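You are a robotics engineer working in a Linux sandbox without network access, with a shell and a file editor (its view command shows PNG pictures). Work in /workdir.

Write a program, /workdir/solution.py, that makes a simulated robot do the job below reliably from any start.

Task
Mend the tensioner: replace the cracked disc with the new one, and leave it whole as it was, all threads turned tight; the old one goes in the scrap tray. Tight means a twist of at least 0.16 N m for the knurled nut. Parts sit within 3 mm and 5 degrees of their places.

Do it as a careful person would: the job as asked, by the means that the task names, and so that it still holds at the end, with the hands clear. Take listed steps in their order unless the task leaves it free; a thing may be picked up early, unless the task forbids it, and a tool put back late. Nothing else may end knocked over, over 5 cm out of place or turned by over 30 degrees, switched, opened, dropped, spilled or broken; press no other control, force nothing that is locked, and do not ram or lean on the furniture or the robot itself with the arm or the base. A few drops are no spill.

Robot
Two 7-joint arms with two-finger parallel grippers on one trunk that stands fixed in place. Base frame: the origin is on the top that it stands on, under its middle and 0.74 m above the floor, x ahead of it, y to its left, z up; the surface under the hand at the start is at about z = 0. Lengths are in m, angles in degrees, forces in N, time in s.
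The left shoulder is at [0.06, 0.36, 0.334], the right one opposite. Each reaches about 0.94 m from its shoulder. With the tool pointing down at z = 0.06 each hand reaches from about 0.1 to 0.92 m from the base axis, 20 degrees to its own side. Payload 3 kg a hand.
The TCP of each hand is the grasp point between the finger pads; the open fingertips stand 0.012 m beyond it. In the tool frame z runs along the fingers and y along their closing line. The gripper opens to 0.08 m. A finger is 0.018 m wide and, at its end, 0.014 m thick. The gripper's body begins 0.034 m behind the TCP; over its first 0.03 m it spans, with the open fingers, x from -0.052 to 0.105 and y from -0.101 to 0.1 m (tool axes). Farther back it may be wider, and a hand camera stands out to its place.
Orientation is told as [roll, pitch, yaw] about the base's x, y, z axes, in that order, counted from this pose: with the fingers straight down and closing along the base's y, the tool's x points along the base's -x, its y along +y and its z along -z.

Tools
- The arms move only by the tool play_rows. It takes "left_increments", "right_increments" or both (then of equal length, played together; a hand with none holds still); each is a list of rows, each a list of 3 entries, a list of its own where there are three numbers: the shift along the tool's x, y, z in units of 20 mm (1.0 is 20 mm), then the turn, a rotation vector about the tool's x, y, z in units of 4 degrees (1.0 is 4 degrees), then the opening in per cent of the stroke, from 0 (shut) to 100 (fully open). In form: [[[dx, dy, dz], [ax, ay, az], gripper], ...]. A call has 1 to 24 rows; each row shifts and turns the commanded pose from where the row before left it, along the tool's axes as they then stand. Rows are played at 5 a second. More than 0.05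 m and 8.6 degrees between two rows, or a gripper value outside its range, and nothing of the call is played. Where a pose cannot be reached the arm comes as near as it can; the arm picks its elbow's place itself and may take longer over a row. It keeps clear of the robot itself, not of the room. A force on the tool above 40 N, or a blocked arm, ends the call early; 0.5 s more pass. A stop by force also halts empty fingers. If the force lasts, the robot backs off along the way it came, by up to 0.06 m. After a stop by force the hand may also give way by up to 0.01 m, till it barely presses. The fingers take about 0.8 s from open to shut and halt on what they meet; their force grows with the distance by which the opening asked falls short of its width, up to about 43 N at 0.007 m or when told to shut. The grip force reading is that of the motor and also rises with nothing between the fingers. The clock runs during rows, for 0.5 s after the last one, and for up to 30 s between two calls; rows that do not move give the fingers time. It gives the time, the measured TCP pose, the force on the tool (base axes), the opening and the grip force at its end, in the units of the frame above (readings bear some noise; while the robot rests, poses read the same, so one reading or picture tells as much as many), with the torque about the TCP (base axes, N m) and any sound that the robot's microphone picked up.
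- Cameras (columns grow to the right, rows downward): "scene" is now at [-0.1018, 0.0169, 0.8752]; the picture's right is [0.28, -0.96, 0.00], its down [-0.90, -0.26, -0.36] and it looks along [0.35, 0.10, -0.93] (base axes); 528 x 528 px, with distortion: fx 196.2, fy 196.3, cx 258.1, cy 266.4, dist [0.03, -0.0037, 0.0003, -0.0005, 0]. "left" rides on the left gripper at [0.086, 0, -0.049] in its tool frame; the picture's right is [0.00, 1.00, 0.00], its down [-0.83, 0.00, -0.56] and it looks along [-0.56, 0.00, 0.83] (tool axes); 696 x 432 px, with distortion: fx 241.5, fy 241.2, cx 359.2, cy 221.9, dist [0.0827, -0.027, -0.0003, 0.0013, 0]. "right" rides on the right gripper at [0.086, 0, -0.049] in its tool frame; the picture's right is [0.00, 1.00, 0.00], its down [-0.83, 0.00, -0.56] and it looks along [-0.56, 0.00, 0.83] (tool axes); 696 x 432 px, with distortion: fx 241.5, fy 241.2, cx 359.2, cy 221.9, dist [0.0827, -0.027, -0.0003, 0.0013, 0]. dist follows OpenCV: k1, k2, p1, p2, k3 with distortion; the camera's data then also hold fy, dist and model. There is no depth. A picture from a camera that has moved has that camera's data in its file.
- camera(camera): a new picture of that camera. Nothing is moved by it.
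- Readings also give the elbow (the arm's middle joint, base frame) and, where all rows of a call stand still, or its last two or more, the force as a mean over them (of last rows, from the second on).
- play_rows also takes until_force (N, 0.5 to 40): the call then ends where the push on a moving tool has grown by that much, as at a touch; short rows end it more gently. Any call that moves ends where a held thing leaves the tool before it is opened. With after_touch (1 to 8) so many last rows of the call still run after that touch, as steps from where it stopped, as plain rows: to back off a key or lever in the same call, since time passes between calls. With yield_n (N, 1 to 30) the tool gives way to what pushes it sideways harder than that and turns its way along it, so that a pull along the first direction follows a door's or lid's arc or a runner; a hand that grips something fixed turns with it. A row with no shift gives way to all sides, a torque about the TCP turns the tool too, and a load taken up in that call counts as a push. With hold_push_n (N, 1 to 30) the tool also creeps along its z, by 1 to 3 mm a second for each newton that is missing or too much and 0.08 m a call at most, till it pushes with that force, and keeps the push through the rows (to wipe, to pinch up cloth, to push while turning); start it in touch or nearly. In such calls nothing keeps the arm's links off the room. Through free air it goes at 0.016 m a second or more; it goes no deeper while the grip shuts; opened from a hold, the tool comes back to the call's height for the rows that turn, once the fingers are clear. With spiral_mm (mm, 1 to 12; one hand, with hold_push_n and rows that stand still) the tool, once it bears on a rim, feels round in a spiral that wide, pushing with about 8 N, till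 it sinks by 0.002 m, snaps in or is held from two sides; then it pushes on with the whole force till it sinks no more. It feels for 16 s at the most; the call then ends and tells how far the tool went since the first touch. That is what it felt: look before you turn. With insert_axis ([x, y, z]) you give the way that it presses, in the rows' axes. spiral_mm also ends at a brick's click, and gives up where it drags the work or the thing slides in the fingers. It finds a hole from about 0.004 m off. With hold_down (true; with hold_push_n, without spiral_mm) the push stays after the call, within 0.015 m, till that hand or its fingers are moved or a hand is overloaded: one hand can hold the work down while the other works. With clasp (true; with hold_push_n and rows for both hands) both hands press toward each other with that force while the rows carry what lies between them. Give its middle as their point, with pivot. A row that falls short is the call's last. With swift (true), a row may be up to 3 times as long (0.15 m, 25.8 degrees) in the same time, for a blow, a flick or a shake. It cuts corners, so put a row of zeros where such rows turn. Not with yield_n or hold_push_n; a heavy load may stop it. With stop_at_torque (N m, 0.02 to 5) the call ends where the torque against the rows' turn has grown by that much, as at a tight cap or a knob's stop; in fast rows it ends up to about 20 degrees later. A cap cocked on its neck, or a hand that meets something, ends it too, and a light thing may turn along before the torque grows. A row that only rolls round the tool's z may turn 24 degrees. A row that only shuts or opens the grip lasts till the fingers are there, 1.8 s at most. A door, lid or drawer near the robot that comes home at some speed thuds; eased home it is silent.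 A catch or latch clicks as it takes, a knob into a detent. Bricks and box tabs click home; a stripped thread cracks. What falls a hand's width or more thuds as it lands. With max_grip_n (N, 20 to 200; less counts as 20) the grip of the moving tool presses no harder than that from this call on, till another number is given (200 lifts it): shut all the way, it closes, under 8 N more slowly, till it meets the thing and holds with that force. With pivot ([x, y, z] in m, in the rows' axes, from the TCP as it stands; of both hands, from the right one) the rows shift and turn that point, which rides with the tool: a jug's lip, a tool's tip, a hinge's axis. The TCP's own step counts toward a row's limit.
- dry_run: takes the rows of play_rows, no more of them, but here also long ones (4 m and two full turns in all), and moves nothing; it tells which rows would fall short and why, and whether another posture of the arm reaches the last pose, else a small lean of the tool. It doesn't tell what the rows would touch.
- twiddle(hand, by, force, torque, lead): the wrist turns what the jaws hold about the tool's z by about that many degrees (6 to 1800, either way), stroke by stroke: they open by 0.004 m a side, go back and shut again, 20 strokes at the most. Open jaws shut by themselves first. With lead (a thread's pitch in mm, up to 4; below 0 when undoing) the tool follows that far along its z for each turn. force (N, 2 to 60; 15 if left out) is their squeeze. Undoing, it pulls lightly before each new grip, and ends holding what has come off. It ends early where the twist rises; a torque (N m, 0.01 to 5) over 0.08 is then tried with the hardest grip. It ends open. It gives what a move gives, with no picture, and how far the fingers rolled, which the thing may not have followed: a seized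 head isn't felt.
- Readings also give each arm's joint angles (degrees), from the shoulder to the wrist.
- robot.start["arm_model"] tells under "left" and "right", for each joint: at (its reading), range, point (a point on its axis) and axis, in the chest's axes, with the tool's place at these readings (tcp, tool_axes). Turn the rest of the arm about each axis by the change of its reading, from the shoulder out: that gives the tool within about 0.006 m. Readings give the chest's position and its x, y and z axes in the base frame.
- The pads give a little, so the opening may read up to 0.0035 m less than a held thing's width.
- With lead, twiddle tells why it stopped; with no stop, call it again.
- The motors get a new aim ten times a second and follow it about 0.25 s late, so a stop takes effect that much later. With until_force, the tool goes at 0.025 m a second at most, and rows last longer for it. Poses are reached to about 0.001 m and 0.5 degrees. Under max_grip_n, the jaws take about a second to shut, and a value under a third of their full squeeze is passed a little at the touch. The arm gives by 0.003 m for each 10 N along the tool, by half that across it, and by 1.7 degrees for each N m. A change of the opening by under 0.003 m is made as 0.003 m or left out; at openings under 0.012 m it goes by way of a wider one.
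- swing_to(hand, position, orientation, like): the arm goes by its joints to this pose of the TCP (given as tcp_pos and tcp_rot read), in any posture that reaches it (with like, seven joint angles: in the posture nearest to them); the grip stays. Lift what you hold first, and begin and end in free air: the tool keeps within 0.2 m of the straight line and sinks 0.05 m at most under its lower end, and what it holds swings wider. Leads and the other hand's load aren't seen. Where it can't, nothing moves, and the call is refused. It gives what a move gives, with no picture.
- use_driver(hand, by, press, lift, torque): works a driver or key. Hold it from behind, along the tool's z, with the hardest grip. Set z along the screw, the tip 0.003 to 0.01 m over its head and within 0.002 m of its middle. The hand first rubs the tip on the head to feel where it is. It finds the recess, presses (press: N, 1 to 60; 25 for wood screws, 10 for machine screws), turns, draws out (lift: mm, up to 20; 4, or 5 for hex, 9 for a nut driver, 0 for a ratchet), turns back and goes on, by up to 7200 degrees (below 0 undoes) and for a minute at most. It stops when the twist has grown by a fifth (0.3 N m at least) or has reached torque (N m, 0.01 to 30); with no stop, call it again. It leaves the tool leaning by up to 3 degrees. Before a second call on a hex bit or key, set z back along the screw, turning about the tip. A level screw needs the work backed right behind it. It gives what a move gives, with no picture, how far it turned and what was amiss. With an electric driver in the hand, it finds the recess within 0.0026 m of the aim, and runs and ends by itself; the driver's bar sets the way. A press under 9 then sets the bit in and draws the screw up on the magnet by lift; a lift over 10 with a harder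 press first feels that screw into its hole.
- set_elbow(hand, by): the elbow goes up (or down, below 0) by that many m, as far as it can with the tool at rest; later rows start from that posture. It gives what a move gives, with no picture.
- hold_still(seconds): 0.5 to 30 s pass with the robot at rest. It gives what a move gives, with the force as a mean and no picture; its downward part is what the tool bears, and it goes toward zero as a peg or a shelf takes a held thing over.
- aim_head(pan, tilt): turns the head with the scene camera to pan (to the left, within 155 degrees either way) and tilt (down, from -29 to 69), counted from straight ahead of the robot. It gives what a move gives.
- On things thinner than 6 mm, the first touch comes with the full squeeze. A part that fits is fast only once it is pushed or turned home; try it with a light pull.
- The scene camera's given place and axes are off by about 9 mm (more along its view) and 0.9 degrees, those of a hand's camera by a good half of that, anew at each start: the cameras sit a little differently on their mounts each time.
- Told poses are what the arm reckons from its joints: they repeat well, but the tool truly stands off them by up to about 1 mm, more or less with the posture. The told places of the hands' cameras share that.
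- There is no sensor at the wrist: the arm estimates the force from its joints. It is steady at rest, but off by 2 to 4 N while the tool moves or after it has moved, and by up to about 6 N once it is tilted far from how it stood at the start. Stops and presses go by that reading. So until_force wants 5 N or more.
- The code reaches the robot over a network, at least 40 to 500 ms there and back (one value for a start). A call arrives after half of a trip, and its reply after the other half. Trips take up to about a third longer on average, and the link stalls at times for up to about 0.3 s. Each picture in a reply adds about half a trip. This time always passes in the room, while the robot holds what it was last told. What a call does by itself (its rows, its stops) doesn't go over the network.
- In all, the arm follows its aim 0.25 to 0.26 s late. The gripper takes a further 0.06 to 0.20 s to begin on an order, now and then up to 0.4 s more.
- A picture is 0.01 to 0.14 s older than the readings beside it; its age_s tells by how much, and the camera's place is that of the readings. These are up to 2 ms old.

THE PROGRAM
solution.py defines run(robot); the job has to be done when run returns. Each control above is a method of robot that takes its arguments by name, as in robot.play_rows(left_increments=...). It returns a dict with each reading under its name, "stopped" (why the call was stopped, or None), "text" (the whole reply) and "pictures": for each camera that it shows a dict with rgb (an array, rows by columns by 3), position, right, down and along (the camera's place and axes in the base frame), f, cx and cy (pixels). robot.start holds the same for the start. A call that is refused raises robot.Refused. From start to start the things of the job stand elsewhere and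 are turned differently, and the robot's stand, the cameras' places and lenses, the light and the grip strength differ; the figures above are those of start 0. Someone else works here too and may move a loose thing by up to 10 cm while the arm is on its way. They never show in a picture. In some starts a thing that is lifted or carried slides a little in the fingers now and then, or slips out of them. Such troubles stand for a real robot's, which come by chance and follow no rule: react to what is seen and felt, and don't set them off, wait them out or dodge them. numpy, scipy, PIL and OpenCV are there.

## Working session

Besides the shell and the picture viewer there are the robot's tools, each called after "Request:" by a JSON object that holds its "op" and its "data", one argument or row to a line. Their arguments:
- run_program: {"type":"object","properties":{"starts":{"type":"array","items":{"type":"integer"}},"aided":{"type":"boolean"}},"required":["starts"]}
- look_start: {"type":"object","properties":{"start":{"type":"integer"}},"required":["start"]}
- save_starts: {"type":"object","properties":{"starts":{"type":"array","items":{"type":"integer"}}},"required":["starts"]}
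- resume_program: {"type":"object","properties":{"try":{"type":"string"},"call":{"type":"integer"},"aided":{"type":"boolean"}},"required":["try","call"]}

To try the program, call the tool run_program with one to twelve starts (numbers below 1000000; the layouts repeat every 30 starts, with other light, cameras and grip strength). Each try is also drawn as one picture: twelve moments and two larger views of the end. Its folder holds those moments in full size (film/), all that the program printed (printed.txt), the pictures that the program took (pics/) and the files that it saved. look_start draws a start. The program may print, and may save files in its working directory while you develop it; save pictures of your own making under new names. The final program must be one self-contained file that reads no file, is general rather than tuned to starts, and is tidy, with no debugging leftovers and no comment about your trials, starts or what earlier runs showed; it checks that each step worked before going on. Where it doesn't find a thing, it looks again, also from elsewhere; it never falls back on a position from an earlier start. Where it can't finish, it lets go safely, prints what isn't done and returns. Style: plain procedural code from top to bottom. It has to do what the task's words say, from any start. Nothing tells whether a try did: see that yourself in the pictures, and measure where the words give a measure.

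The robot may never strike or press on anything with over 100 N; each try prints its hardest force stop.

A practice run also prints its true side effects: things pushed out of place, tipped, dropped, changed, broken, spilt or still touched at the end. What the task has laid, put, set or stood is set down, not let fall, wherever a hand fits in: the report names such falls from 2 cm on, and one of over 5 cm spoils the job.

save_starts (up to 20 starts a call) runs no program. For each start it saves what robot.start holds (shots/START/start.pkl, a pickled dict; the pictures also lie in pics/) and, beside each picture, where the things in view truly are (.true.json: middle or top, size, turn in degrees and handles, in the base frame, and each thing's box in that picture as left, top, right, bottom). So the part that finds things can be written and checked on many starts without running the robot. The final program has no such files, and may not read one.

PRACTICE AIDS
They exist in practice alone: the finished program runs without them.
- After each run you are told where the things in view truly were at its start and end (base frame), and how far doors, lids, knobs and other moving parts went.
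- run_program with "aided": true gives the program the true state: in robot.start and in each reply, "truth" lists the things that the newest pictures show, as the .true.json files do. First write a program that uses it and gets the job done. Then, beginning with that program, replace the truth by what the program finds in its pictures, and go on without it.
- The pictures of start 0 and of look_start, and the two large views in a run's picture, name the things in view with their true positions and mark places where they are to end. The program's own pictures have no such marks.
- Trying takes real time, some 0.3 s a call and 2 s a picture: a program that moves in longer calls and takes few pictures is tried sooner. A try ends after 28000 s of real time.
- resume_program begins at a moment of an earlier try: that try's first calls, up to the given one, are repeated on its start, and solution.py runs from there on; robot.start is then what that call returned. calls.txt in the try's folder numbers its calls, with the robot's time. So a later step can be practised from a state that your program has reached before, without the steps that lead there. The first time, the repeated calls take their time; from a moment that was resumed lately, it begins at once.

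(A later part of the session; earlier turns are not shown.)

Request:
{"op": "resume_program", "data": {
  "try": "020_start9",
  "call": 84,
  "aided": true
}}

```text
start 9: the program ran to its end; ended at 477 s after 264 calls; force stops 0; side effects: none; picture: runs/022_start9/film.png
truly, at the start (base frame, m): tensioner base middle [0.132, -0.062, 0.043], turned -80.0 degrees; disc middle [0.258, -0.182, 0.014], turned -57.0 degrees; brass weight middle [0.132, -0.062, 0.064], turned -80.0 degrees; knurled nut middle [0.132, -0.062, 0.081], turned -80.0 degrees; cracked disc middle [0.132, -0.062, 0.05], turned -80.0 degrees; scrap tin top [0.237, 0.143, 0.004], turned -98.0 degrees; tensioner leaflet middle [0.481, 0.028, 0.133], turned -81.0 degrees; tensioner parts board middle [0.227, -0.255, 0.008], turned -87.0 degrees
truly, at the end (base frame, m): tensioner base middle [0.132, -0.062, 0.043], turned -66.0 degrees; seat plate middle [0.132, -0.062, 0.039], turned -67.0 degrees; disc middle [0.258, -0.182, 0.014], turned -57.0 degrees; brass weight middle [0.132, -0.062, 0.064], turned -67.0 degrees; knurled nut middle [0.132, -0.062, 0.088], turned -30.0 degrees; cracked disc middle [0.132, -0.062, 0.05], turned -67.0 degrees; scrap tin top [0.237, 0.143, 0.004], turned -98.0 degrees; tensioner parts board middle [0.227, -0.255, 0.008], turned -87.0 degrees; scrap tray middle [0.237, 0.143, 0.013], turned -98.0 degrees; tensioner leaflet middle [0.481, 0.028, 0.133], turned -81.0 degrees
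0 [([0.132, -0.061, 0.043], -78.0, 0), ([0.132, -0.061, 0.088], -60.0, 0)]
1 [([0.132, -0.061, 0.043], -78.0, 0), ([0.132, -0.061, 0.088], 160.0, 0)]
2 [([0.132, -0.061, 0.043], -78.0, 0), ([0.132, -0.061, 0.088], 20.0, 0)]
3 [([0.133, -0.062, 0.043], -73.0, 0), ([0.133, -0.062, 0.088], -114.0, 0)]
4 [([0.132, -0.062, 0.043], -66.0, 0), ([0.132, -0.062, 0.088], 113.0, 0)]
5 [([0.132, -0.062, 0.043], -66.0, 0), ([0.132, -0.062, 0.088], -30.0, 0)]
6 [([0.132, -0.062, 0.043], -66.0, 0), ([0.132, -0.062, 0.088], -30.0, 0)]
```

```bash
cd /workdir && grep -v -E "slab|TRUE|foot 0|  v[0-9]|post nut" runs/022_start9/log.txt | sed -E 's/\(right hand\)|\(left hand\)//; s/\/[0-9]+ \[/ [/' | cut -c1-150 | head -48
```

```text
l closed on nut t186 [133.1, -61.0, 95.5] [0.2, -0.3, 33.5] w 0.0266 43.3 F [0.1, -0.3, -0.5] 
l stop t187 [133.1, -61.0, 95.5] [0.2, -0.3, 33.5] w 0.0266 43.6 F [0.2, -0.2, -0.7] ['stopped in row 3 : touch']
l stroke 0 of 1 by 220 t195 [133.7, -60.6, 94.8] [0.1, -0.1, 23.2] w 0.0274 34.7 F [0.6, 2.1, -0.4] 
l closed on nut t206 [133.3, -60.7, 94.8] [0.1, -0.1, 23.2] w 0.0274 42.7 F [-0.2, 0.6, -0.6] 
l stop t207 [133.3, -60.7, 94.8] [0.1, -0.1, 23.2] w 0.0274 42.1 F [0.1, 0.4, 0.1] ['stopped in row 3 : touch']
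l stroke 0 of 1 by 220 t215 [132.9, -61.0, 95.3] [0.0, -0.1, 13.7] w 0.0266 26.2 F [-2.6, -0.3, -0.1] 
l closed on nut t227 [132.6, -60.8, 94.4] [0.0, -0.1, 13.2] w 0.0266 43.1 F [0.3, 1.1, -0.4] 
INJECT at 0.10691746362250036
l closed on nut t244 [133.6, -60.8, 95.2] [0.1, -0.1, 13.2] w 0.0266 42.6 F [1.3, 0.4, -0.4] 
l stop t245 [133.6, -60.8, 95.2] [0.1, -0.1, 13.1] w 0.0266 43.4 F [0.8, -0.5, -1.4] ['stopped in row 2 : touch']
l stroke 0 of 1 by 220 t253 [132.1, -61.2, 95.3] [0.1, 0.1, 13.5] w 0.0274 33.8 F [-4.2, -0.9, -1.0] 
l closed on nut t262 [133.6, -61.3, 95.5] [0.2, 0.0, 13.1] w 0.0274 42.9 F [0.5, 0.8, -0.8] 
INJECT at 0.10177701399269419
l closed on nut t283 [133.4, -60.8, 95.6] [0.2, 0.0, 13.4] w 0.027 42.5 F [-0.2, -0.8, -1.7] 
l stop t284 [133.4, -60.7, 95.6] [0.2, 0.0, 13.4] w 0.027 43.4 F [-0.7, -0.1, -1.2] ['stopped in row 3 : touch']
l stroke 0 of 1 by 220 t292 [132.6, -61.0, 95.1] [0.1, -0.1, 13.4] w 0.027 33.9 F [-1.2, 0.7, -0.9] 
l closed on nut t301 [133.5, -60.9, 95.2] [0.1, -0.1, 13.4] w 0.027 43.1 F [0.9, -0.1, -0.7] 
INJECT at 0.09857362933510673
l closed on nut t319 [133.6, -60.8, 95.4] [0.1, -0.1, 13.4] w 0.027 43.1 F [0.6, -0.1, -0.6] 
l stop t320 [133.6, -60.8, 95.4] [0.1, -0.1, 13.4] w 0.027 43.7 F [0.7, -0.1, -0.8] ['stopped in row 3 : touch']
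l stroke 0 of 1 by 220 t329 [133.6, -61.6, 94.8] [0.1, -0.3, 12.9] w 0.0266 25.7 F [0.9, 2.0, -2.0] 
l closed on nut t338 [133.3, -61.8, 95.4] [0.2, -0.3, 13.4] w 0.0266 42.8 F [1.3, 0.6, -1.2] 
l stop t339 [133.2, -61.7, 95.4] [0.2, -0.3, 13.4] w 0.0266 43.8 F [0.7, 0.5, -1.5] ['stopped in row 3 : touch']
l stroke 0 of 1 by 220 t347 [133.2, -61.9, 95.2] [0.1, 0.0, 13.6] w 0.027 33.4 F [-3.2, -0.1, -0.2] 
l closed on nut t360 [133.3, -61.9, 95.2] [0.1, 0.0, 13.1] w 0.027 42.7 F [0.5, 1.2, 0.7] 
INJECT at 0.09823138689739941
l closed on nut t377 [133.6, -61.7, 95.1] [0.2, 0.0, 13.3] w 0.027 42.2 F [1.4, 0.2, -0.1] 
l stop t378 [133.6, -61.7, 95.1] [0.2, 0.0, 13.3] w 0.027 42.7 F [1.6, 0.4, -0.2] ['stopped in row 3 : touch']
l stroke 0 of 1 by 220 t386 [134.3, -61.4, 95.1] [0.0, 0.0, 13.0] w 0.0274 42.6 F [0.3, 2.4, -0.5] 
l closed on nut t396 [132.8, -61.6, 95.4] [0.1, -0.2, 13.4] w 0.0274 43.5 F [1.0, 0.3, -0.7] 
l stop t397 [132.8, -61.6, 95.4] [0.2, -0.2, 13.4] w 0.0274 43.3 F [0.8, -0.3, -1.5] ['stopped in row 2 : touch']
l stroke 0 of 1 by 220 t405 [132.5, -61.8, 95.3] [0.2, -0.1, 13.7] w 0.027 34.4 F [-3.0, 1.4, -0.8] 
l closed on nut t414 [133.0, -62.0, 95.5] [0.2, -0.1, 13.2] w 0.0266 43.1 F [1.3, 0.2, 0.1] 
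INJECT at 0.10938578334880382
l closed on nut t430 [132.9, -61.6, 94.8] [0.2, -0.1, 13.1] w 0.0266 42.8 F [1.0, -0.2, -0.8] 
l stop t431 [132.8, -61.8, 95.0] [0.2, -0.1, 13.1] w 0.0266 42.7 F [0.3, -0.4, -1.6] ['stopped in row 3 : touch']
l stroke 0 of 1 by 220 t439 [132.1, -61.7, 95.1] [0.1, 0.1, 13.7] w 0.0266 25.9 F [-1.6, 0.1, -1.4] 
l closed on nut t448 [133.1, -62.0, 95.2] [0.1, 0.1, 13.1] w 0.0266 43.2 F [2.2, 0.7, -1.4] 
INJECT at 0.11077857808188811
l closed on nut t468 [133.2, -61.9, 94.5] [0.2, 0.0, 13.1] w 0.0266 43.4 F [-0.7, 1.2, -1.5] 
INJECT at 0.10649290086074052
```

```bash
cd /workdir && ls && wc -l main.py && sed -n 1,420p main.py
```

```text
__pycache__
aided.py
build.sh
consts.py
dbg.py
ed.py
exp_drop.py
exp_nut.py
exp_probe.py
exp_resume.py
exp_slip.py
find.py
head.py
lg.sh
lib0.py
lib1.py
main.py
mkres.py
motion.py
old
pics
runs
shots
sight.py
solution.py
start0
tl.py
tmp
vis0.py
zoom.py
1225 main.py
"""Mend the yarn tensioner: take off the nut and the weight, scrap the cracked disc, and build it up with the new one.

Everything is found with the hand cameras. Each is first calibrated on the tensioner itself; after that the round parts
are measured by fitting their outlines to the edges in the picture, afresh before every grip and every insertion.
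"""
import math
import re
from collections import namedtuple
from types import SimpleNamespace

import cv2
import numpy as np
from scipy.optimize import least_squares
from scipy.spatial.transform import Rotation

# A round solid on the z axis, and the round parts that are made of such: their outer radius and height, the height
# of the foot when it is home on the post, that of the TCP over the foot in a grip, and the range of their colour's warmth.
Solid = namedtuple('Solid', 'radius bottom top bevel bore mouth')
Part = namedtuple('Part', 'radius height home grip warmth solids')
DISC = [Solid(0.023, 0, 0.011, 0.0012, 0.0052, 0.0006)]
PARTS = {
    'seat': Part(0.023, 0.011, 0.034, 0.0145, None, [DISC[0]._replace(bevel=0.0015)]),
    'cracked disc': Part(0.023, 0.011, 0.045, 0.0145, (0.17, 0.5), DISC),
    'new disc': Part(0.023, 0.011, 0.045, 0.0145, (-0.2, 0.22), DISC),
    'weight': Part(0.017, 0.016, 0.056, 0.016, (0.7, 3), [Solid(0.017, 0, 0.016, 0.0011, 0.0052, 0.0008)]),
    'nut': Part(0.0139, 0.016, 0.073, 0.0145, (-0.2, 0.22),
                [Solid(0.009, 0, 0.005, 0.0006, 0.004, 0.0008), Solid(0.0139, 0.005, 0.016, 0.001, 0.0043, 0)]),
}
SHAFT_RADIUS, SHAFT_TOP, THREAD_RADIUS, POST_TOP = 0.00475, 0.073, 0.004, 0.087
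THREAD_START = 0.0805  # height of the nut's foot when it rests on the thread without being screwed on
PITCH = 0.00125

# The flat things: length, width, height of the floor that a part would lie on, and height of the rim.
Slab = namedtuple('Slab', 'length width floor rim')
SLABS = {
    'base': Slab(0.14, 0.09, 0.018, 0.017),
    'board': Slab(0.17, 0.17, 0.008, 0.008),
    'tray': Slab(0.127, 0.107, 0.004, 0.025),
}
LEAFLET_LEAN = 0.56  # how far it leans back for each metre of height

# The hand as boxes in the tool's axes: least and greatest x, half the width along y, and the height over the TCP.
HAND = [(-0.052, 0.021, 0.101, 0.042), (0.021, 0.105, 0.101, 0.056), (0.078, 0.105, 0.04, 0.034)]

UP = np.array([0.0, 0.0, 1.0])
CAMERA_MOUNT = np.array([0.0, -0.0436, -0.0889])  # from the TCP, in the camera's own axes
MAP_STEP = 0.002
CARRY_HEIGHT = 0.125
SURVEY_PLACES = [(0.28, 0.0, 0.35), (0.22, 0.13, 0.3), (0.22, -0.13, 0.3), (0.34, 0.0, 0.33)]
SURVEY_PITCH = 22.0
FINGERS_SEEN_AT = 0.45  # from the first of these places, the fingers stand before the table beyond this x
TOO_NEAR = 0.29  # an arm is too tightly folded for fine work within this distance of its shoulder
LEAST_PITCH, MOST_PITCH = -15.0, 30.0  # of a hand with its fingertips on the table

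# Stations of the left hand, with the joint angles to stand in; the right one's are their mirror images.
ASIDE = (0.42, 0.56, 0.35), [-29, -22, 0, 140, 0, 62, -29]
READY = (0.3, 0.0, 0.35), [56, -18, 0, 137, 0, 61, 56]
MEETING = np.array([0.35, 0.0, 0.3])  # where one hand passes a part to the other

# How far a fit may move a pose: x, y, z and the tilts about x and y.
SIDEWAYS = (0.01, 0.01, 0, 0, 0)
UPRIGHT = (0.01, 0.01, 0.005, 0, 0)
TILTING = (0.01, 0.01, 0.0003, 0.06, 0.06)
ANY_WAY = (0.01, 0.01, 0.005, 0.06, 0.06)
GOOD_MATCH, FAIR_MATCH = 0.55, 0.47
ASKEW = 14.0  # degrees of lean that the fingers no longer take out as they close


class Trouble(Exception):
    """A step can't be finished."""


class Slipped(Exception):
    """The part in the fingers has left them."""


# ---------------------------------------------------------------- moving an arm

def axes(angles):
    return Rotation.from_euler('xyz', angles, degrees=True).as_matrix() @ np.diag([-1.0, 1.0, -1.0])


def at(xy, z):
    return np.array([xy[0], xy[1], z], float)


def apart(a, b):
    """The distance between two places, seen from above."""
    return math.hypot(a[0] - b[0], a[1] - b[1])


def reading(arm, name):
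    return np.array(arm.reply[arm.hand + '_' + name], float)


def follow_reading(arm, share=1.0):
    """Draw the pose that the arm is thought to be told toward the measured one, keeping count of the wrist's turn."""
    arm.pos = arm.pos + share * (reading(arm, 'tcp_pos') - arm.pos)
    arm.ang = arm.ang + share * ((reading(arm, 'tcp_rot') - arm.ang + 180) % 360 - 180)


def new_arm(robot, hand):
    side = 1 if hand == 'left' else -1
    arm = SimpleNamespace(robot=robot, hand=hand, side=side, shoulder=np.array([0.06, 0.36 * side]), reply=robot.start,
                          pos=np.zeros(3), ang=np.zeros(3), gap=0.08, held=None, grip=0.0,
                          fix=np.zeros(6), table=None, first_view=None)
    follow_reading(arm)
    return arm


def grips(arm, name):
    return abs(reading(arm, 'width') - 2 * PARTS[name].radius + 0.001) < 0.0035


def receive(arm, reply):
    arm.reply = reply
    if arm.held and not grips(arm, arm.held):
        note(arm, 'SLIPPED ' + arm.held)  # DEBUG
        arm.held = None
        follow_reading(arm)
        raise Slipped()


def row(gap, shift=(0, 0, 0), turn=(0, 0, 0)):
    return [[float(v) / 0.02 for v in shift], [float(v) / 4 for v in turn], float(gap) / 0.0008]


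def line_rows(pos0, ang0, pos1, ang1, gap, step, turn):
    n = max(1, math.ceil(np.linalg.norm(pos1 - pos0) / step), math.ceil(np.abs(ang1 - ang0).sum() / turn))
    frames = [axes(ang0 + (ang1 - ang0) * i / n) for i in range(n + 1)]
    return [row(gap, a.T @ (pos1 - pos0) / n, Rotation.from_matrix(a.T @ b).as_rotvec(degrees=True))
            for a, b in zip(frames, frames[1:])]


def roll_rows(by, gap, turn=24.0):
    """Rows that turn the downward hand by so many degrees, anticlockwise from above."""
    n = max(1, math.ceil(abs(by) / turn - 1e-6))
    return [row(gap, turn=(0, 0, -by / n))] * n


def play(arm, rows, pos, ang, **options):
    """Play rows that end at this pose; True if all of them were carried out."""
    arm.ang = (arm.ang + ang) / 2
    for i in range(0, len(rows), 24):
        receive(arm, arm.robot.play_rows(**{arm.hand + '_increments': rows[i:i + 24]}, **options))
        if arm.reply['stopped'] or 'out of reach' in arm.reply['text']:
            note(arm, 'stop')  # DEBUG
            follow_reading(arm)
            return False
    arm.pos, arm.ang = pos, ang
    return True


def move(arm, pos, ang=None, step=0.045, **options):
    """Move the tool in a straight line, gently if it carries a part; True if it got there."""
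    pos, ang = np.array(pos, float), np.array(arm.ang if ang is None else ang, float)
    rows = line_rows(arm.pos, arm.ang, pos, ang, arm.gap, min(step, 0.015) if arm.held else step, 8.0)
    return play(arm, rows, pos, ang, **options)


def feel(arm, pos, step=0.002):
    """Move slowly and stop at a touch; True if nothing was in the way."""
    return move(arm, pos, step=step, until_force=6)


def roll_to(arm, yaw):
    return play(arm, roll_rows(yaw - arm.ang[2], arm.gap), arm.pos, at(arm.ang, yaw))


def set_gap(arm, gap):
    arm.gap = gap
    play(arm, [row(gap)], arm.pos, arm.ang)


def rise(arm, z=CARRY_HEIGHT, step=0.03):
    return arm.pos[2] > z - 0.003 or move(arm, at(arm.pos, z), step=step)


def rest(arm):
    receive(arm, arm.robot.hold_still(seconds=0.5))
    follow_reading(arm, 0.5)


def settle(arm, pos):
    """Creep up on a nearby place till the arm reads that it is there."""
    for _ in range(4):
        if np.linalg.norm(reading(arm, 'tcp_pos') - pos) < 0.0005:
            break
        move(arm, pos, step=0.01)
        follow_reading(arm, 0.7)


def way_rows(arm, poses):
    """Long rows, for a dry run, from the present pose through the given ones."""
    rows, pos, ang = [], arm.pos, arm.ang
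    for p, a in poses:
        p, a = np.array(p, float), np.array(a, float)
        rows += line_rows(pos, ang, p, a, arm.gap, 0.15, 30.0)
        pos, ang = p, a
    return rows


def rows_in_reach(arm, rows):
    """How many of the rows, from the first on, the arm could follow."""
    short = re.search(r'fall short: row (\d+)', arm.robot.dry_run(**{arm.hand + '_increments': rows})['text'])
    return int(short.group(1)) - 1 if short else len(rows)


def can_reach(arm, poses):
    rows = way_rows(arm, poses)
    return rows_in_reach(arm, rows) == len(rows)


def wrist_range(arm):
    """The least and the greatest yaw, 240 degrees apart at most, between which the hand can turn where it is."""
    low, high = [arm.ang[2] + way * 10 * max(rows_in_reach(arm, roll_rows(way * 240, arm.gap, 10)) - 1, 0) for way in (-1, 1)]
    half = min(120, (high - low) / 2)
    if half < 30:
        raise Trouble('the wrist has no room to turn over the tensioner')
    centre = np.clip(-arm.side * 60, low + half, high - half)
    return centre - half, centre + half


def swing(arm, station):
    """Go by a high way to one of the arm's stations, and stand there with the elbow straight up."""
    (x, y, z), joints = station
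    pos, ang = np.array([x, arm.side * y, z]), np.zeros(3)
    rise(arm, z, 0.045)
    if move(arm, pos, ang):
        try:
            receive(arm, arm.robot.swing_to(hand=arm.hand, position=list(pos), orientation=list(ang), like=joints))
        except arm.robot.Refused:
            print('   swing refused')  # DEBUG
            pass
        follow_reading(arm)
    note(arm, 'swung %s' % reading(arm, 'joint angles'))  # DEBUG


# ---------------------------------------------------------------- measuring round parts in pictures

def look(arm):
    rest(arm)
    picture = arm.robot.camera(camera=arm.hand)['pictures'][arm.hand]
    dump(arm, picture)  # DEBUG
    return SimpleNamespace(picture=picture, tcp=reading(arm, 'tcp_pos'), fix=arm.fix,
                           rgb=cv2.GaussianBlur(picture['rgb'].astype(np.float32), (0, 0), 0.7))


def camera_pose(view):
    """The camera's place and axes, with the correction for how it sits on its mount."""
    frame = np.array([view.picture[axis] for axis in ('right', 'down', 'along')], float).T
    return view.tcp + frame @ (CAMERA_MOUNT + view.fix[:3]), frame @ Rotation.from_rotvec(view.fix[3:]).as_matrix()


def project(view, points):
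    lens = view.picture
    eye, frame = camera_pose(view)
    local = (points - eye) @ frame
    depth = np.maximum(local[..., 2], 1e-3)
    x, y = local[..., 0] / depth, local[..., 1] / depth
    k1, k2, p1, p2, k3 = lens['dist']
    r2 = np.minimum(x * x + y * y, 3.2)
    bulge = 1 + r2 * (k1 + r2 * (k2 + r2 * k3))
    return np.stack([lens['f'] * (x * bulge + 2 * p1 * x * y + p2 * (r2 + 2 * x * x)) + lens['cx'],
                     lens['fy'] * (y * bulge + p1 * (r2 + 2 * y * y) + 2 * p2 * x * y) + lens['cy']], -1)


def sample(view, pixels):
    """The colours at a table of pixels; NaN outside the picture."""
    return cv2.remap(view.rgb, np.clip(pixels, -9, 9999).astype(np.float32), None, cv2.INTER_LINEAR, borderValue=[np.nan] * 4)


def stack(name, foot):
    """The solids of the post with what belongs under this part, and the part at that height unless it is None."""
    feet = [(lower, PARTS[lower].home) for lower in ('seat', 'new disc', 'weight') if PARTS[lower].home < PARTS[name].home]
    feet += [] if foot is None else [(name, foot)]
    solids = [one._replace(bottom=z + one.bottom, top=z + one.top) for part, z in feet for one in PARTS[part].solids]
    solids = [one._replace(bore=0) for one in solids[:-1]] + solids[-1:]
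    for radius, top in ((SHAFT_RADIUS, SHAFT_TOP), (THREAD_RADIUS, POST_TOP)):
        if top > solids[-1].top + 0.003:
            solids.append(Solid(radius, solids[-1].top, top, 0, 0, 0))
    return solids


def round_about(radius):
    """Unit vectors all round the z axis, enough of them for a circle of this radius."""
    angle = np.linspace(0, 2 * np.pi, int(np.clip(2400 * radius, 20, 48)), endpoint=False)
    return np.c_[np.cos(angle), np.sin(angle), 0 * angle]


def own_outline(eye, radius, bottom, top, bevel, bore, mouth):
    """Points and tangents of the edges that the eye sees of one solid; of a pin without a bevel, its flanks only."""
    edges = [(np.zeros((0, 3)), np.zeros((0, 3)))]
    out = round_about(radius)
    corners = [(radius - bevel, top), (radius, top - bevel), (radius, bottom + bevel), (radius - bevel, bottom)]
    faces = [(0, 1), (1, 1), (1, 0), (1, -1), (0, -1)]
    for (r, z), above, below in zip(corners if bevel else [], faces, faces[1:]):
        sight = np.c_[out @ eye - r, np.full(len(out), eye[2] - z)]
        rim = out[(sight @ above) * (sight @ below) < 0]
        edges.append((r * rim + z * UP, np.cross(UP, rim)))
    if bore and not bottom < eye[2] < top:
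        out = round_about(bore)
        face, inward = (top, -1) if eye[2] > top else (bottom, 1)
        near = (out @ eye - bore > abs(eye[2] - face))[:, None]
        edges.append((np.where(near, (bore + mouth) * out + face * UP, bore * out + (face + inward * mouth) * UP),
                      np.cross(UP, out)))
    distance = math.hypot(eye[0], eye[1])
    heights = np.arange(bottom + bevel + 0.0015, top - bevel - 0.0005, 0.003)[:, None]
    for side in (-1, 1) if distance > 2 * radius else ():
        angle = math.atan2(eye[1], eye[0]) + side * math.acos(radius / distance)
        edges.append((radius * np.array([math.cos(angle), math.sin(angle), 0]) + heights * UP, 0 * heights + UP))
    return [np.vstack(column) for column in zip(*edges)]


def outline(eye, solids):
    """The same for several solids on one axis, less what they hide of each other."""
    outlines = []
    for one in solids:
        points, tangents = own_outline(eye, *one)
        rays = (eye - points) / np.linalg.norm(eye - points, axis=1, keepdims=True)
        probes = points[:, None] + rays[:, None] * np.arange(0.0015, 0.06, 0.002)[:, None]
        off_axis, z = np.hypot(probes[..., 0], probes[..., 1]), probes[..., 2]
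        seen = np.ones(len(points), bool)
        for other in set(solids) - {one}:
            seen &= ~((off_axis < other.radius + 0.0005) & (other.bottom < z) & (z < other.top)).any(1)
        outlines.append((points[seen], tangents[seen]))
    return [np.vstack(column) for column in zip(*outlines)]


def upright(foot):
    """A pose is the place of a thing's foot followed by its tilts about x and y."""
    return np.r_[foot, 0.0, 0.0]


def tilt(pose):
    return Rotation.from_rotvec(at(pose[3:], 0))


def placed(points, pose):
    return tilt(pose).apply(points) + pose[:3]


def middle(name, pose):
    return placed(UP * PARTS[name].height / 2, pose)


def lean_of(pose):
    return math.degrees(tilt(pose).magnitude())


def is_askew(pose):
    return ASKEW < lean_of(pose) < 180 - ASKEW


def resting(name, spot, lean=0, bearing=0):
    """The pose of a part with its middle over this spot of the floor and its axis leaning toward that bearing."""
    part, lean, bearing = PARTS[name], math.radians(lean), math.radians(bearing)
    pose = np.array([0, 0, 0, -lean * math.sin(bearing), lean * math.cos(bearing)])
    over = part.radius * math.sin(lean) + part.height / 2 * abs(math.cos(lean))
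    return pose + upright(spot + UP * over - middle(name, pose))


def best_of(fits):
    return max(fits, key=lambda fit: fit[0])


def seen_outline(view, solids, pose):
    """The outline's points in the thing's own axes, their pixels, and the outline's normals in the picture."""
    points, tangents = outline(tilt(pose).inv().apply(camera_pose(view)[0] - pose[:3]), solids)
    pixels = project(view, placed(points, pose))
    along = project(view, placed(points + 1e-4 * tangents, pose)) - pixels
    return points, pixels, along[:, ::-1] * [1, -1] / (np.linalg.norm(along, axis=1, keepdims=True) + 1e-9)


def find_edges(view, solids, pose, reach):
    """For each point of the outline, the edge that the picture shows within so many pixels of it."""
    points, pixels, normals = seen_outline(view, solids, pose)
    offsets = np.arange(-reach - 0.5, reach + 0.51, 0.5)
    across = normals[:, None]
    lines = [pixels[:, None] + offsets[:, None] * across + k * across[..., ::-1] * [1, -1] for k in (-1, 0, 1)]
    steps = np.mean([sample(view, line + across / 2) - sample(view, line - across / 2) for line in lines], axis=0)
    sharpness = np.nan_to_num(np.linalg.norm(steps, axis=2))
    before, here, after = sharpness[:, :-2], sharpness[:, 1:-1], sharpness[:, 2:]
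    crests = np.where((here > before) & (here >= after), here, 0)
    best = np.arange(len(points)), np.argmax(crests * np.exp(-(offsets[1:-1] / reach) ** 2), axis=1)
    bend = np.minimum(before[best] - 2 * here[best] + after[best], -1e-6)
    shift = offsets[1:-1][best[1]] + np.clip(0.25 * (before[best] - after[best]) / bend, -0.25, 0.25)
    return SimpleNamespace(view=view, points=points, normals=normals, pixels=pixels + shift[:, None] * normals,
                           weights=np.clip((crests[best] - 1.5) / 6, 0, 1))


def misfit(edges, pose):
    return ((project(edges.view, placed(edges.points, pose)) - edges.pixels) * edges.normals).sum(1)


def match(view, solids, pose):
    """The share of the outline along which the picture shows an edge."""
    edges = find_edges(view, solids, pose, 2.5)
    return float(np.mean((np.abs(misfit(edges, pose)) < 1) * np.minimum(3 * edges.weights, 1)))


def refine(view, solids, pose, slack):
    """Fit the pose to the edges near the outline."""
    slack, change = np.array(slack, float), np.zeros(5)
    for reach in (4, 3, 2):
        edges = find_edges(view, solids, pose + change * slack, reach)
        change = least_squares(lambda c: np.r_[misfit(edges, pose + c * slack) * edges.weights, 0.5 * c],
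                               change, loss='soft_l1', f_scale=0.4, max_nfev=12).x
    return pose + change * slack


def best_shift(view, solids, pose, reach):
    """Slide the outline sideways, by up to reach, to where it lies on the most edges."""
    points, _, normals = seen_outline(view, solids, pose)
    steps = np.arange(-reach, reach + 1e-6, 0.001)
    shifts = np.array([(x, y, 0) for x in steps for y in steps])
    pixels = project(view, placed(points, pose) + shifts[:, None])
    sharpness = np.nan_to_num(np.linalg.norm(sample(view, pixels + normals) - sample(view, pixels - normals), axis=2))
    return pose + upright(shifts[np.argmax((sharpness / (sharpness + 20)).mean(1))])
```

```bash
cd /workdir && sed -n 420,840p main.py
```

```text
def search(view, solids, pose, reach, slack, depth=0.0):
    """The best match and its pose, within reach of the given one sideways and within depth along the line of sight."""
    sight = camera_pose(view)[0] - placed(UP * solids[-1].top, pose)
    starts = [pose + upright(d * sight / np.linalg.norm(sight)) for d in np.arange(-depth, depth + 1e-6, 0.003)]
    starts = [best_shift(view, solids, start, reach) for start in starts] + [pose]
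    poses = [refine(view, solids, start, slack) for start in starts]
    return best_of((match(view, solids, pose), pose) for pose in poses)


def fit_flat(view, name, spot, reach):
    """The best match and pose of a part that lies on one of its faces near this spot; only the nut's two differ."""
    leans = (0, 180) if name == 'nut' else (0,)
    return best_of(search(view, PARTS[name].solids, resting(name, spot, lean), reach, SIDEWAYS) for lean in leans)


def fit_mount(views, solids, poses):
    """The correction of the camera's mount under which all views agree on one place of the thing, and that place."""
    scale = np.array([0.005] * 3 + [0.01] * 3 + [0.005] * 2)
    values = np.r_[views[0].fix, np.mean(poses, axis=0)[:2]] / scale

    def adopt(trial):
        for view in views:
            view.fix = (trial * scale)[:6]
        return upright(at((trial * scale)[6:], 0))

    def errors(trial):
        pose = adopt(trial)
        return np.concatenate([misfit(edges, pose) * edges.weights for edges in found] + [0.5 * trial[:6]])

    for reach in (3, 2.5, 2):
        found = [find_edges(view, solids, pose, reach) for view, pose in zip(views, poses)]
        values = least_squares(errors, values, loss='soft_l1', f_scale=0.4).x
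        poses = [adopt(values)] * len(views)
    return views[0].fix, poses[0]


# ---------------------------------------------------------------- finding things on the table

def top_view(view, z, step):
    """A grid over the table at height z, and the logarithm of the colours seen there."""
    grid = np.stack(np.meshgrid(np.arange(0.03, 0.72, step), np.arange(-0.56, 0.56, step), [z], indexing='ij'), -1)[:, :, 0]
    return grid, np.log(sample(view, project(view, grid)) + 6)


def table_colour(view):
    grid, colours = top_view(view, 0.0, 0.008)
    return np.nanmedian(colours[(grid[..., 0] < 0.41) & (np.abs(grid[..., 1]) < 0.4)], axis=0)


def tints(colours, table):
    """How much redder and how much yellower than the table these colours are."""
    colours = np.nan_to_num(colours - table)
    return colours[..., 0] - colours[..., 1], colours[..., 1] - colours[..., 2]


def ramp(values, low, high):
    return np.clip((values - low) / (high - low), 0, 1).astype(np.float32)


def slab_axes(angle):
    return np.array([[math.cos(angle), math.sin(angle)], [-math.sin(angle), math.cos(angle)]])


def outside(name, place, points):
    """How far points lie outside the flat thing at (x, y, angle); below zero, inside it."""
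    local = np.abs((np.asarray(points)[..., :2] - place[:2]) @ slab_axes(place[2]).T)
    return (local - np.array(SLABS[name][:2]) / 2).max(-1)


def find_slab(view, table, name):
    """The place (x, y, angle) of the red base, the wooden board or the tray's rim with bare table round it, or None."""
    grid, colours = top_view(view, SLABS[name].rim, MAP_STEP)
    red, yellow = tints(colours, table)
    unwanted = ramp(red + yellow, 0.07, 0.15)
    if name == 'base':
        wanted, band, margin = ramp(red, 0.15, 0.45) * ramp(yellow, 0.35, 0.2), (-0.02, 0), (0.002, 0.02)
    elif name == 'board':
        wanted, band, margin = ramp(yellow, 0.1, 0.25) * (red < 0.45), (-0.04, 0), (0.002, 0.02)
    else:
        sharp = ramp(np.nan_to_num(np.hypot(*np.gradient(colours.mean(2)))), 0.02, 0.12)
        wanted, band, margin = sharp * ramp(red + yellow, 0.4, 0.2), (-0.004, 0.003), (0.014, 0.024)
        unwanted = np.maximum(unwanted, sharp)
    offsets = np.stack(np.meshgrid(*[np.arange(-75, 76) * MAP_STEP] * 2, indexing='ij'), -1)

    def best_at(angle):
        distance = outside(name, np.array([0, 0, angle]), offsets)
        on, around = [(low < distance) & (distance < high) for low, high in (band, margin)]
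        score = cv2.filter2D(wanted, -1, on / on.sum()) - cv2.filter2D(unwanted, -1, around / around.sum())
        cell = np.unravel_index(np.argmax(score), score.shape)
        return float(score[cell]), (*grid[cell][:2], angle)

    rough = max(best_at(angle) for angle in np.radians(np.arange(0, 180, 6)))[1][2]
    score, place = max(best_at(rough + change) for change in np.radians(np.arange(-4, 5)))
    print('   slab', name, '%.2f' % score, np.round(place, 3))  # DEBUG
    return np.array(place) if score > 0.35 else None


def find_walls(view, table, slabs):
    """Points (x, y, radius, top) on the leaflet and on whatever else is large, coloured and none of the flat things."""
    grid, colours = top_view(view, 0.0, MAP_STEP)
    wall = sum(tints(cv2.GaussianBlur(colours, (0, 0), 1), table)) > 0.1
    for name, place in slabs.items():
        wall &= outside(name, place, grid) > 0.014
    wall = cv2.morphologyEx(wall.astype(np.uint8), cv2.MORPH_CLOSE, np.ones((5, 5)))
    wall = cv2.morphologyEx(wall, cv2.MORPH_OPEN, np.ones((29, 29))) > 0
    top = np.minimum(0.02 + np.cumsum(wall, axis=0) * MAP_STEP / LEAFLET_LEAN, 0.28)
    return np.dstack([grid[..., :2], np.full(wall.shape, 0.008), top])[::6, ::6][wall[::6, ::6]]


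def peaks(grid, values, least, width):
    """The grid's points at which the values are the highest within a square of so many cells; the highest first."""
    tops = (values > least) & (values == cv2.dilate(values, np.ones((width, width))))
    return list(grid[tops][np.argsort(-values[tops])])


def find_bores(view):
    """Points, a part's height over the table, that are darker than a ring all round them."""
    grid, colours = top_view(view, 0.016, 0.001)
    grey = cv2.blur(np.nan_to_num(colours.mean(2), nan=0.0), (4, 4))
    ring = cv2.circle(np.zeros((19, 19), np.uint8), (9, 9), 9, 1)
    return peaks(grid, np.where(grey > 1, cv2.erode(grey, ring) - grey, 0), 0.08, 15)


def find_changes(view, before):
    """Points, a part's height over the table, where something has come or gone between two views from one place."""
    grid, now = top_view(view, 0.016, MAP_STEP)
    then = top_view(before, 0.016, MAP_STEP)[1]
    now, then = [cv2.GaussianBlur(np.nan_to_num(colours), (0, 0), 0.7) for colours in (now, then + np.nanmedian(now - then))]
    beyond = np.maximum(now - cv2.dilate(then, np.ones((3, 3))), cv2.erode(then, np.ones((3, 3))) - now)
    return peaks(grid, cv2.GaussianBlur(np.linalg.norm(np.maximum(beyond, 0), axis=2), (0, 0), 3), 0.2, 15)


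def has_colour(view, table, name, pose):
    """Whether the thing at this pose is as much warmer in colour than the table as that part is."""
    part = PARTS[name]
    inside = [share * part.radius * round_about(part.radius) + UP * part.height / 2 for share in (0.5, 0.65, 0.8)]
    colours = np.nan_to_num(sample(view, project(view, placed(np.vstack(inside), pose))[None]))[0]
    return part.warmth[0] < np.median(sum(tints(np.log(colours + 6), table))) < part.warmth[1]


def floor_under(job, xy):
    """The spot on the table, or on the flat thing that stands there, under this place."""
    return at(xy, max([0.0] + [SLABS[name].floor for name, place in job.slabs.items() if outside(name, place, xy) < 0.002]))


def on_sight_line(view, point, z):
    """The point at height z that the view shows in the same pixel as the given one."""
    eye = camera_pose(view)[0]
    return eye + (point - eye) * (eye[2] - z) / (eye[2] - point[2])


def is_open(job, view, name, spot):
    """Whether this part could be seen at a spot: not too far aside, nor behind the post, the leaflet, an arm or a part."""
    others = [(place, PARTS[other].radius) for other, place in job.places.items() if other != name]
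    others += [(arm.shoulder, 0.13) for arm in job.arms] + [(point, 0.01 + point[3] / 4) for point in job.walls]
    return (apart(spot, view.tcp) < 1.3 * view.tcp[2] and all(apart(spot, place) > radius for place, radius in others)
            and all(apart(on_sight_line(view, spot, z), job.slabs['base']) > 0.012 for z in np.linspace(0.04, 0.09, 6)))


def find_flat(job, view, name, bores):
    """The pose of a part that lies flat and has one of these bores, or None."""
    best, found = GOOD_MATCH, None
    for bore in [bore for bore in bores if is_open(job, view, name, bore)][:20]:
        floor = floor_under(job, bore)[2]
        spot = at(on_sight_line(view, bore, floor + PARTS[name].height), floor)
        fits = {other: fit_flat(view, other, spot, 0.002) for other in {name, 'nut', 'new disc'}}
        score, pose = fits[name]
        if score > best and score >= best_of(fits.values())[0] and has_colour(view, job.arm.table, name, pose):
            best, found = score, pose
    print('   find', name, len(bores), '%.2f' % best, found if found is None else np.round(found[:3] * 1000, 1), found is not None and round(lean_of(found)))  # DEBUG
    return found


def fit_askew(job, view, name, spot):
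    """The best match and pose of a part that leans on something at this spot, or stands on its rim."""
    fits = [(0.0, None)]
    for lean in (20, 40, 65, 90, 140):
        for bearing in range(0, 360, 30):
            lowest = spot - PARTS[name].radius * axes((0, lean, bearing))[:, 0]
            start = resting(name, at(spot, floor_under(job, lowest)[2]), lean, bearing)
            score, pose = search(view, PARTS[name].solids, start, 0.022, TILTING)
            if has_colour(view, job.arm.table, name, pose) and is_open(job, view, name, middle(name, pose)):
                fits.append((score, pose))
    print('   askew', name, ['%.2f/%.0f' % (f[0], lean_of(f[1])) for f in sorted(fits[1:], key=lambda f: -f[0])[:3]])  # DEBUG
    return best_of(fits)


def find_near(job, view, name, spot):
    """The pose of a part that lies flat anywhere near this spot, or askew right at it; else None."""
    flat = find_flat(job, view, name, find_bores(view))
    to_beat = 0.12 + (GOOD_MATCH if flat is None else match(view, PARTS[name].solids, flat))
    score, askew = fit_askew(job, view, name, spot) if to_beat < 0.87 else (0.0, None)
    return askew if score > to_beat else flat


def find_far(job, view, name, ruled_out):
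    """The spot where a part seems to lie in a view from high up, or None. Only a change can be a part that was lost."""
    def untried(points):
        return [point for point in points if all(apart(point, place) > 0.018 for place in ruled_out)]

    bores, changes, before = find_bores(view), [], job.arm.first_view
    if before and apart(view.tcp, before.tcp) < 0.01:
        changes = find_changes(view, before)
        bores = [bore for bore in bores if any(apart(bore, change) < 0.025 for change in changes)]
    pose = find_flat(job, view, name, untried(bores))
    if pose is not None:
        return floor_under(job, pose)
    changes = [point for point in changes if point[0] < FINGERS_SEEN_AT and is_open(job, view, name, point)]
    print('   changes', [np.round(p[:2] * 1000).tolist() for p in changes[:5]])  # DEBUG
    return next((floor_under(job, point) for point in untried(changes[:4])), None)


def read_post(job, view, name):
    """Measure the post anew. Tells whether it is there, and the height of the part's foot if that sits on it."""
    feet = [None, *np.arange(PARTS[name].home, POST_TOP, 0.0015)]
    fits = [(*search(view, stack(name, foot), upright(at(job.slabs['base'], 0)), 0.01, SIDEWAYS), foot) for foot in feet]
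    score, pose, foot = best_of(fits)
    print('   post', name, '%.2f' % score, np.round(pose[:2] * 1000, 1), foot and round(foot, 4), 'bare %.2f home %.2f' % (fits[0][0], fits[1][0]))  # DEBUG
    if score < FAIR_MATCH:
        return False, None
    job.slabs['base'][:2] = pose[:2]
    if foot is not None:
        foot = refine(view, PARTS[name].solids[-1:], upright(at(pose, foot)), (0, 0, 0.002, 0, 0))[2]
        print('      foot %.4f' % foot)  # DEBUG
    return True, foot


def read_grip(arm, view):
    """The pose of the held part, or None if it sits too far askew to be made out."""
    name, foot = arm.held, view.tcp - UP * arm.grip
    score, pose = search(view, PARTS[name].solids, upright(foot), 0.005, ANY_WAY, 0.006)
    print('   free grip', np.round((pose[:3] - view.tcp) * 1000, 1), 'expected %.1f' % (-1000 * arm.grip))  # DEBUG
    if abs(pose[2] - foot[2]) < 0.002:  # it hasn't slid, and the height at which it was gripped is the surer figure
        top = UP * PARTS[name].height
        pose[:3] = on_sight_line(view, pose[:3] + top, (foot + top)[2]) - top
    print('   grip', name, '%.2f' % score, np.round((pose[:3] - view.tcp) * 1000, 1), np.round(np.degrees(pose[3:]), 1))  # DEBUG
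    return pose if score > GOOD_MATCH else None


def read_table(job, view):
    """Note where the flat things and the leaflet stand; returns the names of the flat things that the view shows."""
    job.arm.table = table_colour(view)
    found = {name: find_slab(view, job.arm.table, name) for name in SLABS}
    found = {name: place for name, place in found.items() if place is not None}
    job.slabs.update(found)
    job.walls = find_walls(view, job.arm.table, job.slabs)
    return set(found)


def survey(job, wanted, ruled_out=()):
    """Look over the table from one high place after another till all these things are seen; returns the last view."""
    arm, missing = job.arm, set(wanted)
    rise(arm, 0.22)
    if not arm.held:
        arm.gap = 0.08
    for place in SURVEY_PLACES:
        move(arm, place, (0, SURVEY_PITCH, 0))
        view = look(arm)
        missing -= read_table(job, view)
        for name in missing & set(PARTS):
            spot = find_far(job, view, name, ruled_out) if 'base' in job.slabs else None
            if spot is not None:
                job.places[name] = spot
                missing.remove(name)
        arm.first_view = arm.first_view or view
        if not missing:
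            return view
    return None


def find_again(job, *names):
    view = survey(job, names)
    if view is None:
        raise Trouble('could not find the ' + ' and the '.join(names))
    return view


# ---------------------------------------------------------------- room for the hand

def obstacles(job, name, pos):
    """What the hand has to miss when it goes to pos for this part, as (x, y, radius, top)."""
    def on(slab, points, radius, top):
        place = job.slabs.get(slab)
        return [] if place is None else [(*xy, radius, top) for xy in place[:2] + np.array(points) @ slab_axes(place[2])]

    def rim(slab):
        edge = [(a, b) for a in np.linspace(-0.5, 0.5, 17) for b in np.linspace(-0.5, 0.5, 17) if 0.5 in (abs(a), abs(b))]
        return on(slab, np.array(edge) * SLABS[slab][:2], 0.002, SLABS[slab].rim)

    things = rim('base') + rim('board') + rim('tray')
    things += on('base', [(0.06, 0), (-0.06, 0)], 0.008, 0.053)  # the yarn guides
    things += on('board', [(a, b) for a in (-0.042, 0.042) for b in (-0.042, 0.042)], 0.004, 0.016)  # its pegs
    if apart(pos, job.slabs['base']) > 0.01:
        things += on('base', [(0, 0)], SHAFT_RADIUS, POST_TOP)
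        for other in job.on_post - {name} | {'seat'}:
            things += on('base', [(0, 0)], PARTS[other].radius, PARTS[other].home + PARTS[other].height)
    things += [(*foot[:2], PARTS[other].radius, foot[2] + PARTS[other].height)
               for other, foot in job.places.items() if other != name]
    return np.vstack([things, job.walls])


def clearance(things, pos, yaw, gap):
    """How freely the fingers and the gripper's body stand at this pose: 1 is ample, and below 0 they touch."""
    x, y = np.transpose((things[:, :2] - pos[:2]) @ axes((0, 0, yaw))[:2, :2])
    over = things[:, 3] - pos[2]

    def room(x0, x1, y0, y1, bottom):
        dx, dy = np.maximum(x0 - x, x - x1), np.maximum(y0 - abs(y), abs(y) - y1)
        beside = np.hypot(np.maximum(dx, 0), np.maximum(dy, 0)) + np.minimum(np.maximum(dx, dy), 0)
        return np.maximum(beside - things[:, 2], 6 * (bottom - over)).min()

    fingers = room(-0.009, 0.009, gap / 2 - 0.006, gap / 2 + 0.014 + 0.6 * np.clip(over + 0.012, 0, 0.046), -0.012)
    return min(1.0, fingers / 0.012, *[room(x0, x1, -half, half, bottom) / 0.03 for x0, x1, half, bottom in HAND])


def open_gap(name):
    return 2 * PARTS[name].radius + 0.012


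def hover(job, name, foot, pitch=0, bearing=None):
    """Bring the hand over a place for the part's foot, turned to have the most room down there or across a bearing."""
    arm, pos = job.arm, foot + UP * PARTS[name].grip
    things = obstacles(job, name, pos)

    def cost(yaw):
        room = clearance(things, pos, yaw, open_gap(name))
        return max(-room, 0), not -35 < -arm.side * yaw < 185, abs(yaw) / 2000 - room

    turns = np.arange(-60.0, 300, 10) if bearing is None else (60 - arm.side * bearing) % 180 + np.array([-60, 120])
    rise(arm)
    for _ in range(2):
        for yaw in sorted(-arm.side * turns, key=cost):
            way = [(at(pos, z), (0, pitch, yaw)) for z in (np.clip(arm.pos[2], CARRY_HEIGHT, 0.3), CARRY_HEIGHT, pos[2])]
            if can_reach(arm, way) and move(arm, *way[0]) and (arm.pos[2] < CARRY_HEIGHT + 0.003 or move(arm, *way[1])):
                note(arm, 'hover %s clear %.2f' % (name, clearance(things, pos, yaw, open_gap(name))))  # DEBUG
                return
        swing(arm, READY)
    raise Trouble('the hand could not get over the place of the ' + name)


def use_arm(job, arm):
    if job.arm is not arm:
        if job.arm:
            swing(job.arm, ASIDE)
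        job.arm = arm
        swing(arm, READY)


def choose_arm(job, start, end):
    """Change arms if the way between two places runs too near the working one's shoulder, or too far from it."""
    def ease(arm):
        spans = [apart(point, arm.shoulder) for point in np.linspace(start[:2], end[:2], 9)]
        return min(min(spans) - 0.32, 0.76 - max(spans))

    if ease(job.arm) < 0:
        use_arm(job, max(job.arms, key=ease))


def free_spot(job, name):
    """A place on the bare table, near the tensioner and handy for both arms, to put a part down."""
    things = obstacles(job, name, np.zeros(3))

    def cost(spot):
        room = min((np.linalg.norm(things[:, :2] - spot[:2], axis=1) - things[:, 2]).min(),
                   *[outside(slab, place, spot) for slab, place in job.slabs.items()])
        cramp = 1 - clearance(things, spot + UP * PARTS[name].grip, 0, open_gap(name))
        too_near = max(0.33 - min(apart(spot, arm.shoulder) for arm in job.arms), 0)
        return apart(spot, job.slabs['base']) + 20 * max(0.055 - room, 0) + 0.3 * cramp + 5 * too_near

    return min((at((x, y), 0) for x in np.arange(0.14, 0.45, 0.015) for y in np.arange(-0.3, 0.3, 0.015)), key=cost)


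# ---------------------------------------------------------------- the steps of the job

def calibrate(job):
    """Find how the working hand's camera sits on its mount, by viewing the whole tensioner from several sides."""
    arm, solids = job.arm, stack('nut', PARTS['nut'].home)
    for _ in range(4):
        overview = find_again(job, 'base', 'tray', 'new disc')
        post = at(job.slabs['base'], 0)
        outward = post[:2] - arm.shoulder
        stand = arm.shoulder + outward * max((TOO_NEAR + 0.01) / np.linalg.norm(outward), 1)
        hover(job, 'nut', at(stand, PARTS['nut'].home))
        low, high = wrist_range(arm)
        views = []
        for yaw in (high, (low + high) / 2, low)[::-arm.side]:
            roll_to(arm, yaw)
            views.append(look(arm))
        roll_to(arm, np.clip(-arm.side * 60, low, high))
        move(arm, arm.pos + axes(arm.ang) @ (-0.05, 0.02, -0.02))
        views.append(look(arm))
        fix, pose = fit_mount(views, solids, [search(view, solids, upright(post), 0.028, UPRIGHT, 0.015)[1] for view in views])
        print('   calibrated', arm.hand, np.round(fix[:3] * 1000, 1), np.round(np.degrees(fix[3:]), 2), np.round(pose[:2] * 1000, 1), [round(match(view, solids, pose), 2) for view in views])  # DEBUG
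        if min(match(view, solids, pose) for view in views) > GOOD_MATCH + 0.05:
            arm.fix[:] = fix
            read_table(job, overview)
            job.slabs['base'][:2] = pose[:2]
            return
    raise Trouble('the tensioner could not be measured with the %s camera' % arm.hand)


def see_post(job, name):
    """Go over the post, wherever it stands now. Returns the view, and the height of the part's foot if it is on it."""
    for _ in range(5):
        post = at(job.slabs['base'], PARTS[name].home)
        if apart(job.arm.pos, post) > 0.004 or abs(job.arm.pos[2] - CARRY_HEIGHT) > 0.004:
            hover(job, name, post)
        view = look(job.arm)
        there, foot = read_post(job, view, name)
        if not there:
            find_again(job, 'base')
        elif apart(job.slabs['base'], post) < 0.004:
            return view, foot
    raise Trouble('the post could not be made out')


def locate(job, name, goal):
    """Bring a hand that can also reach the goal over the part, wherever that is now; returns the part's pose."""
    ruled_out = []
```

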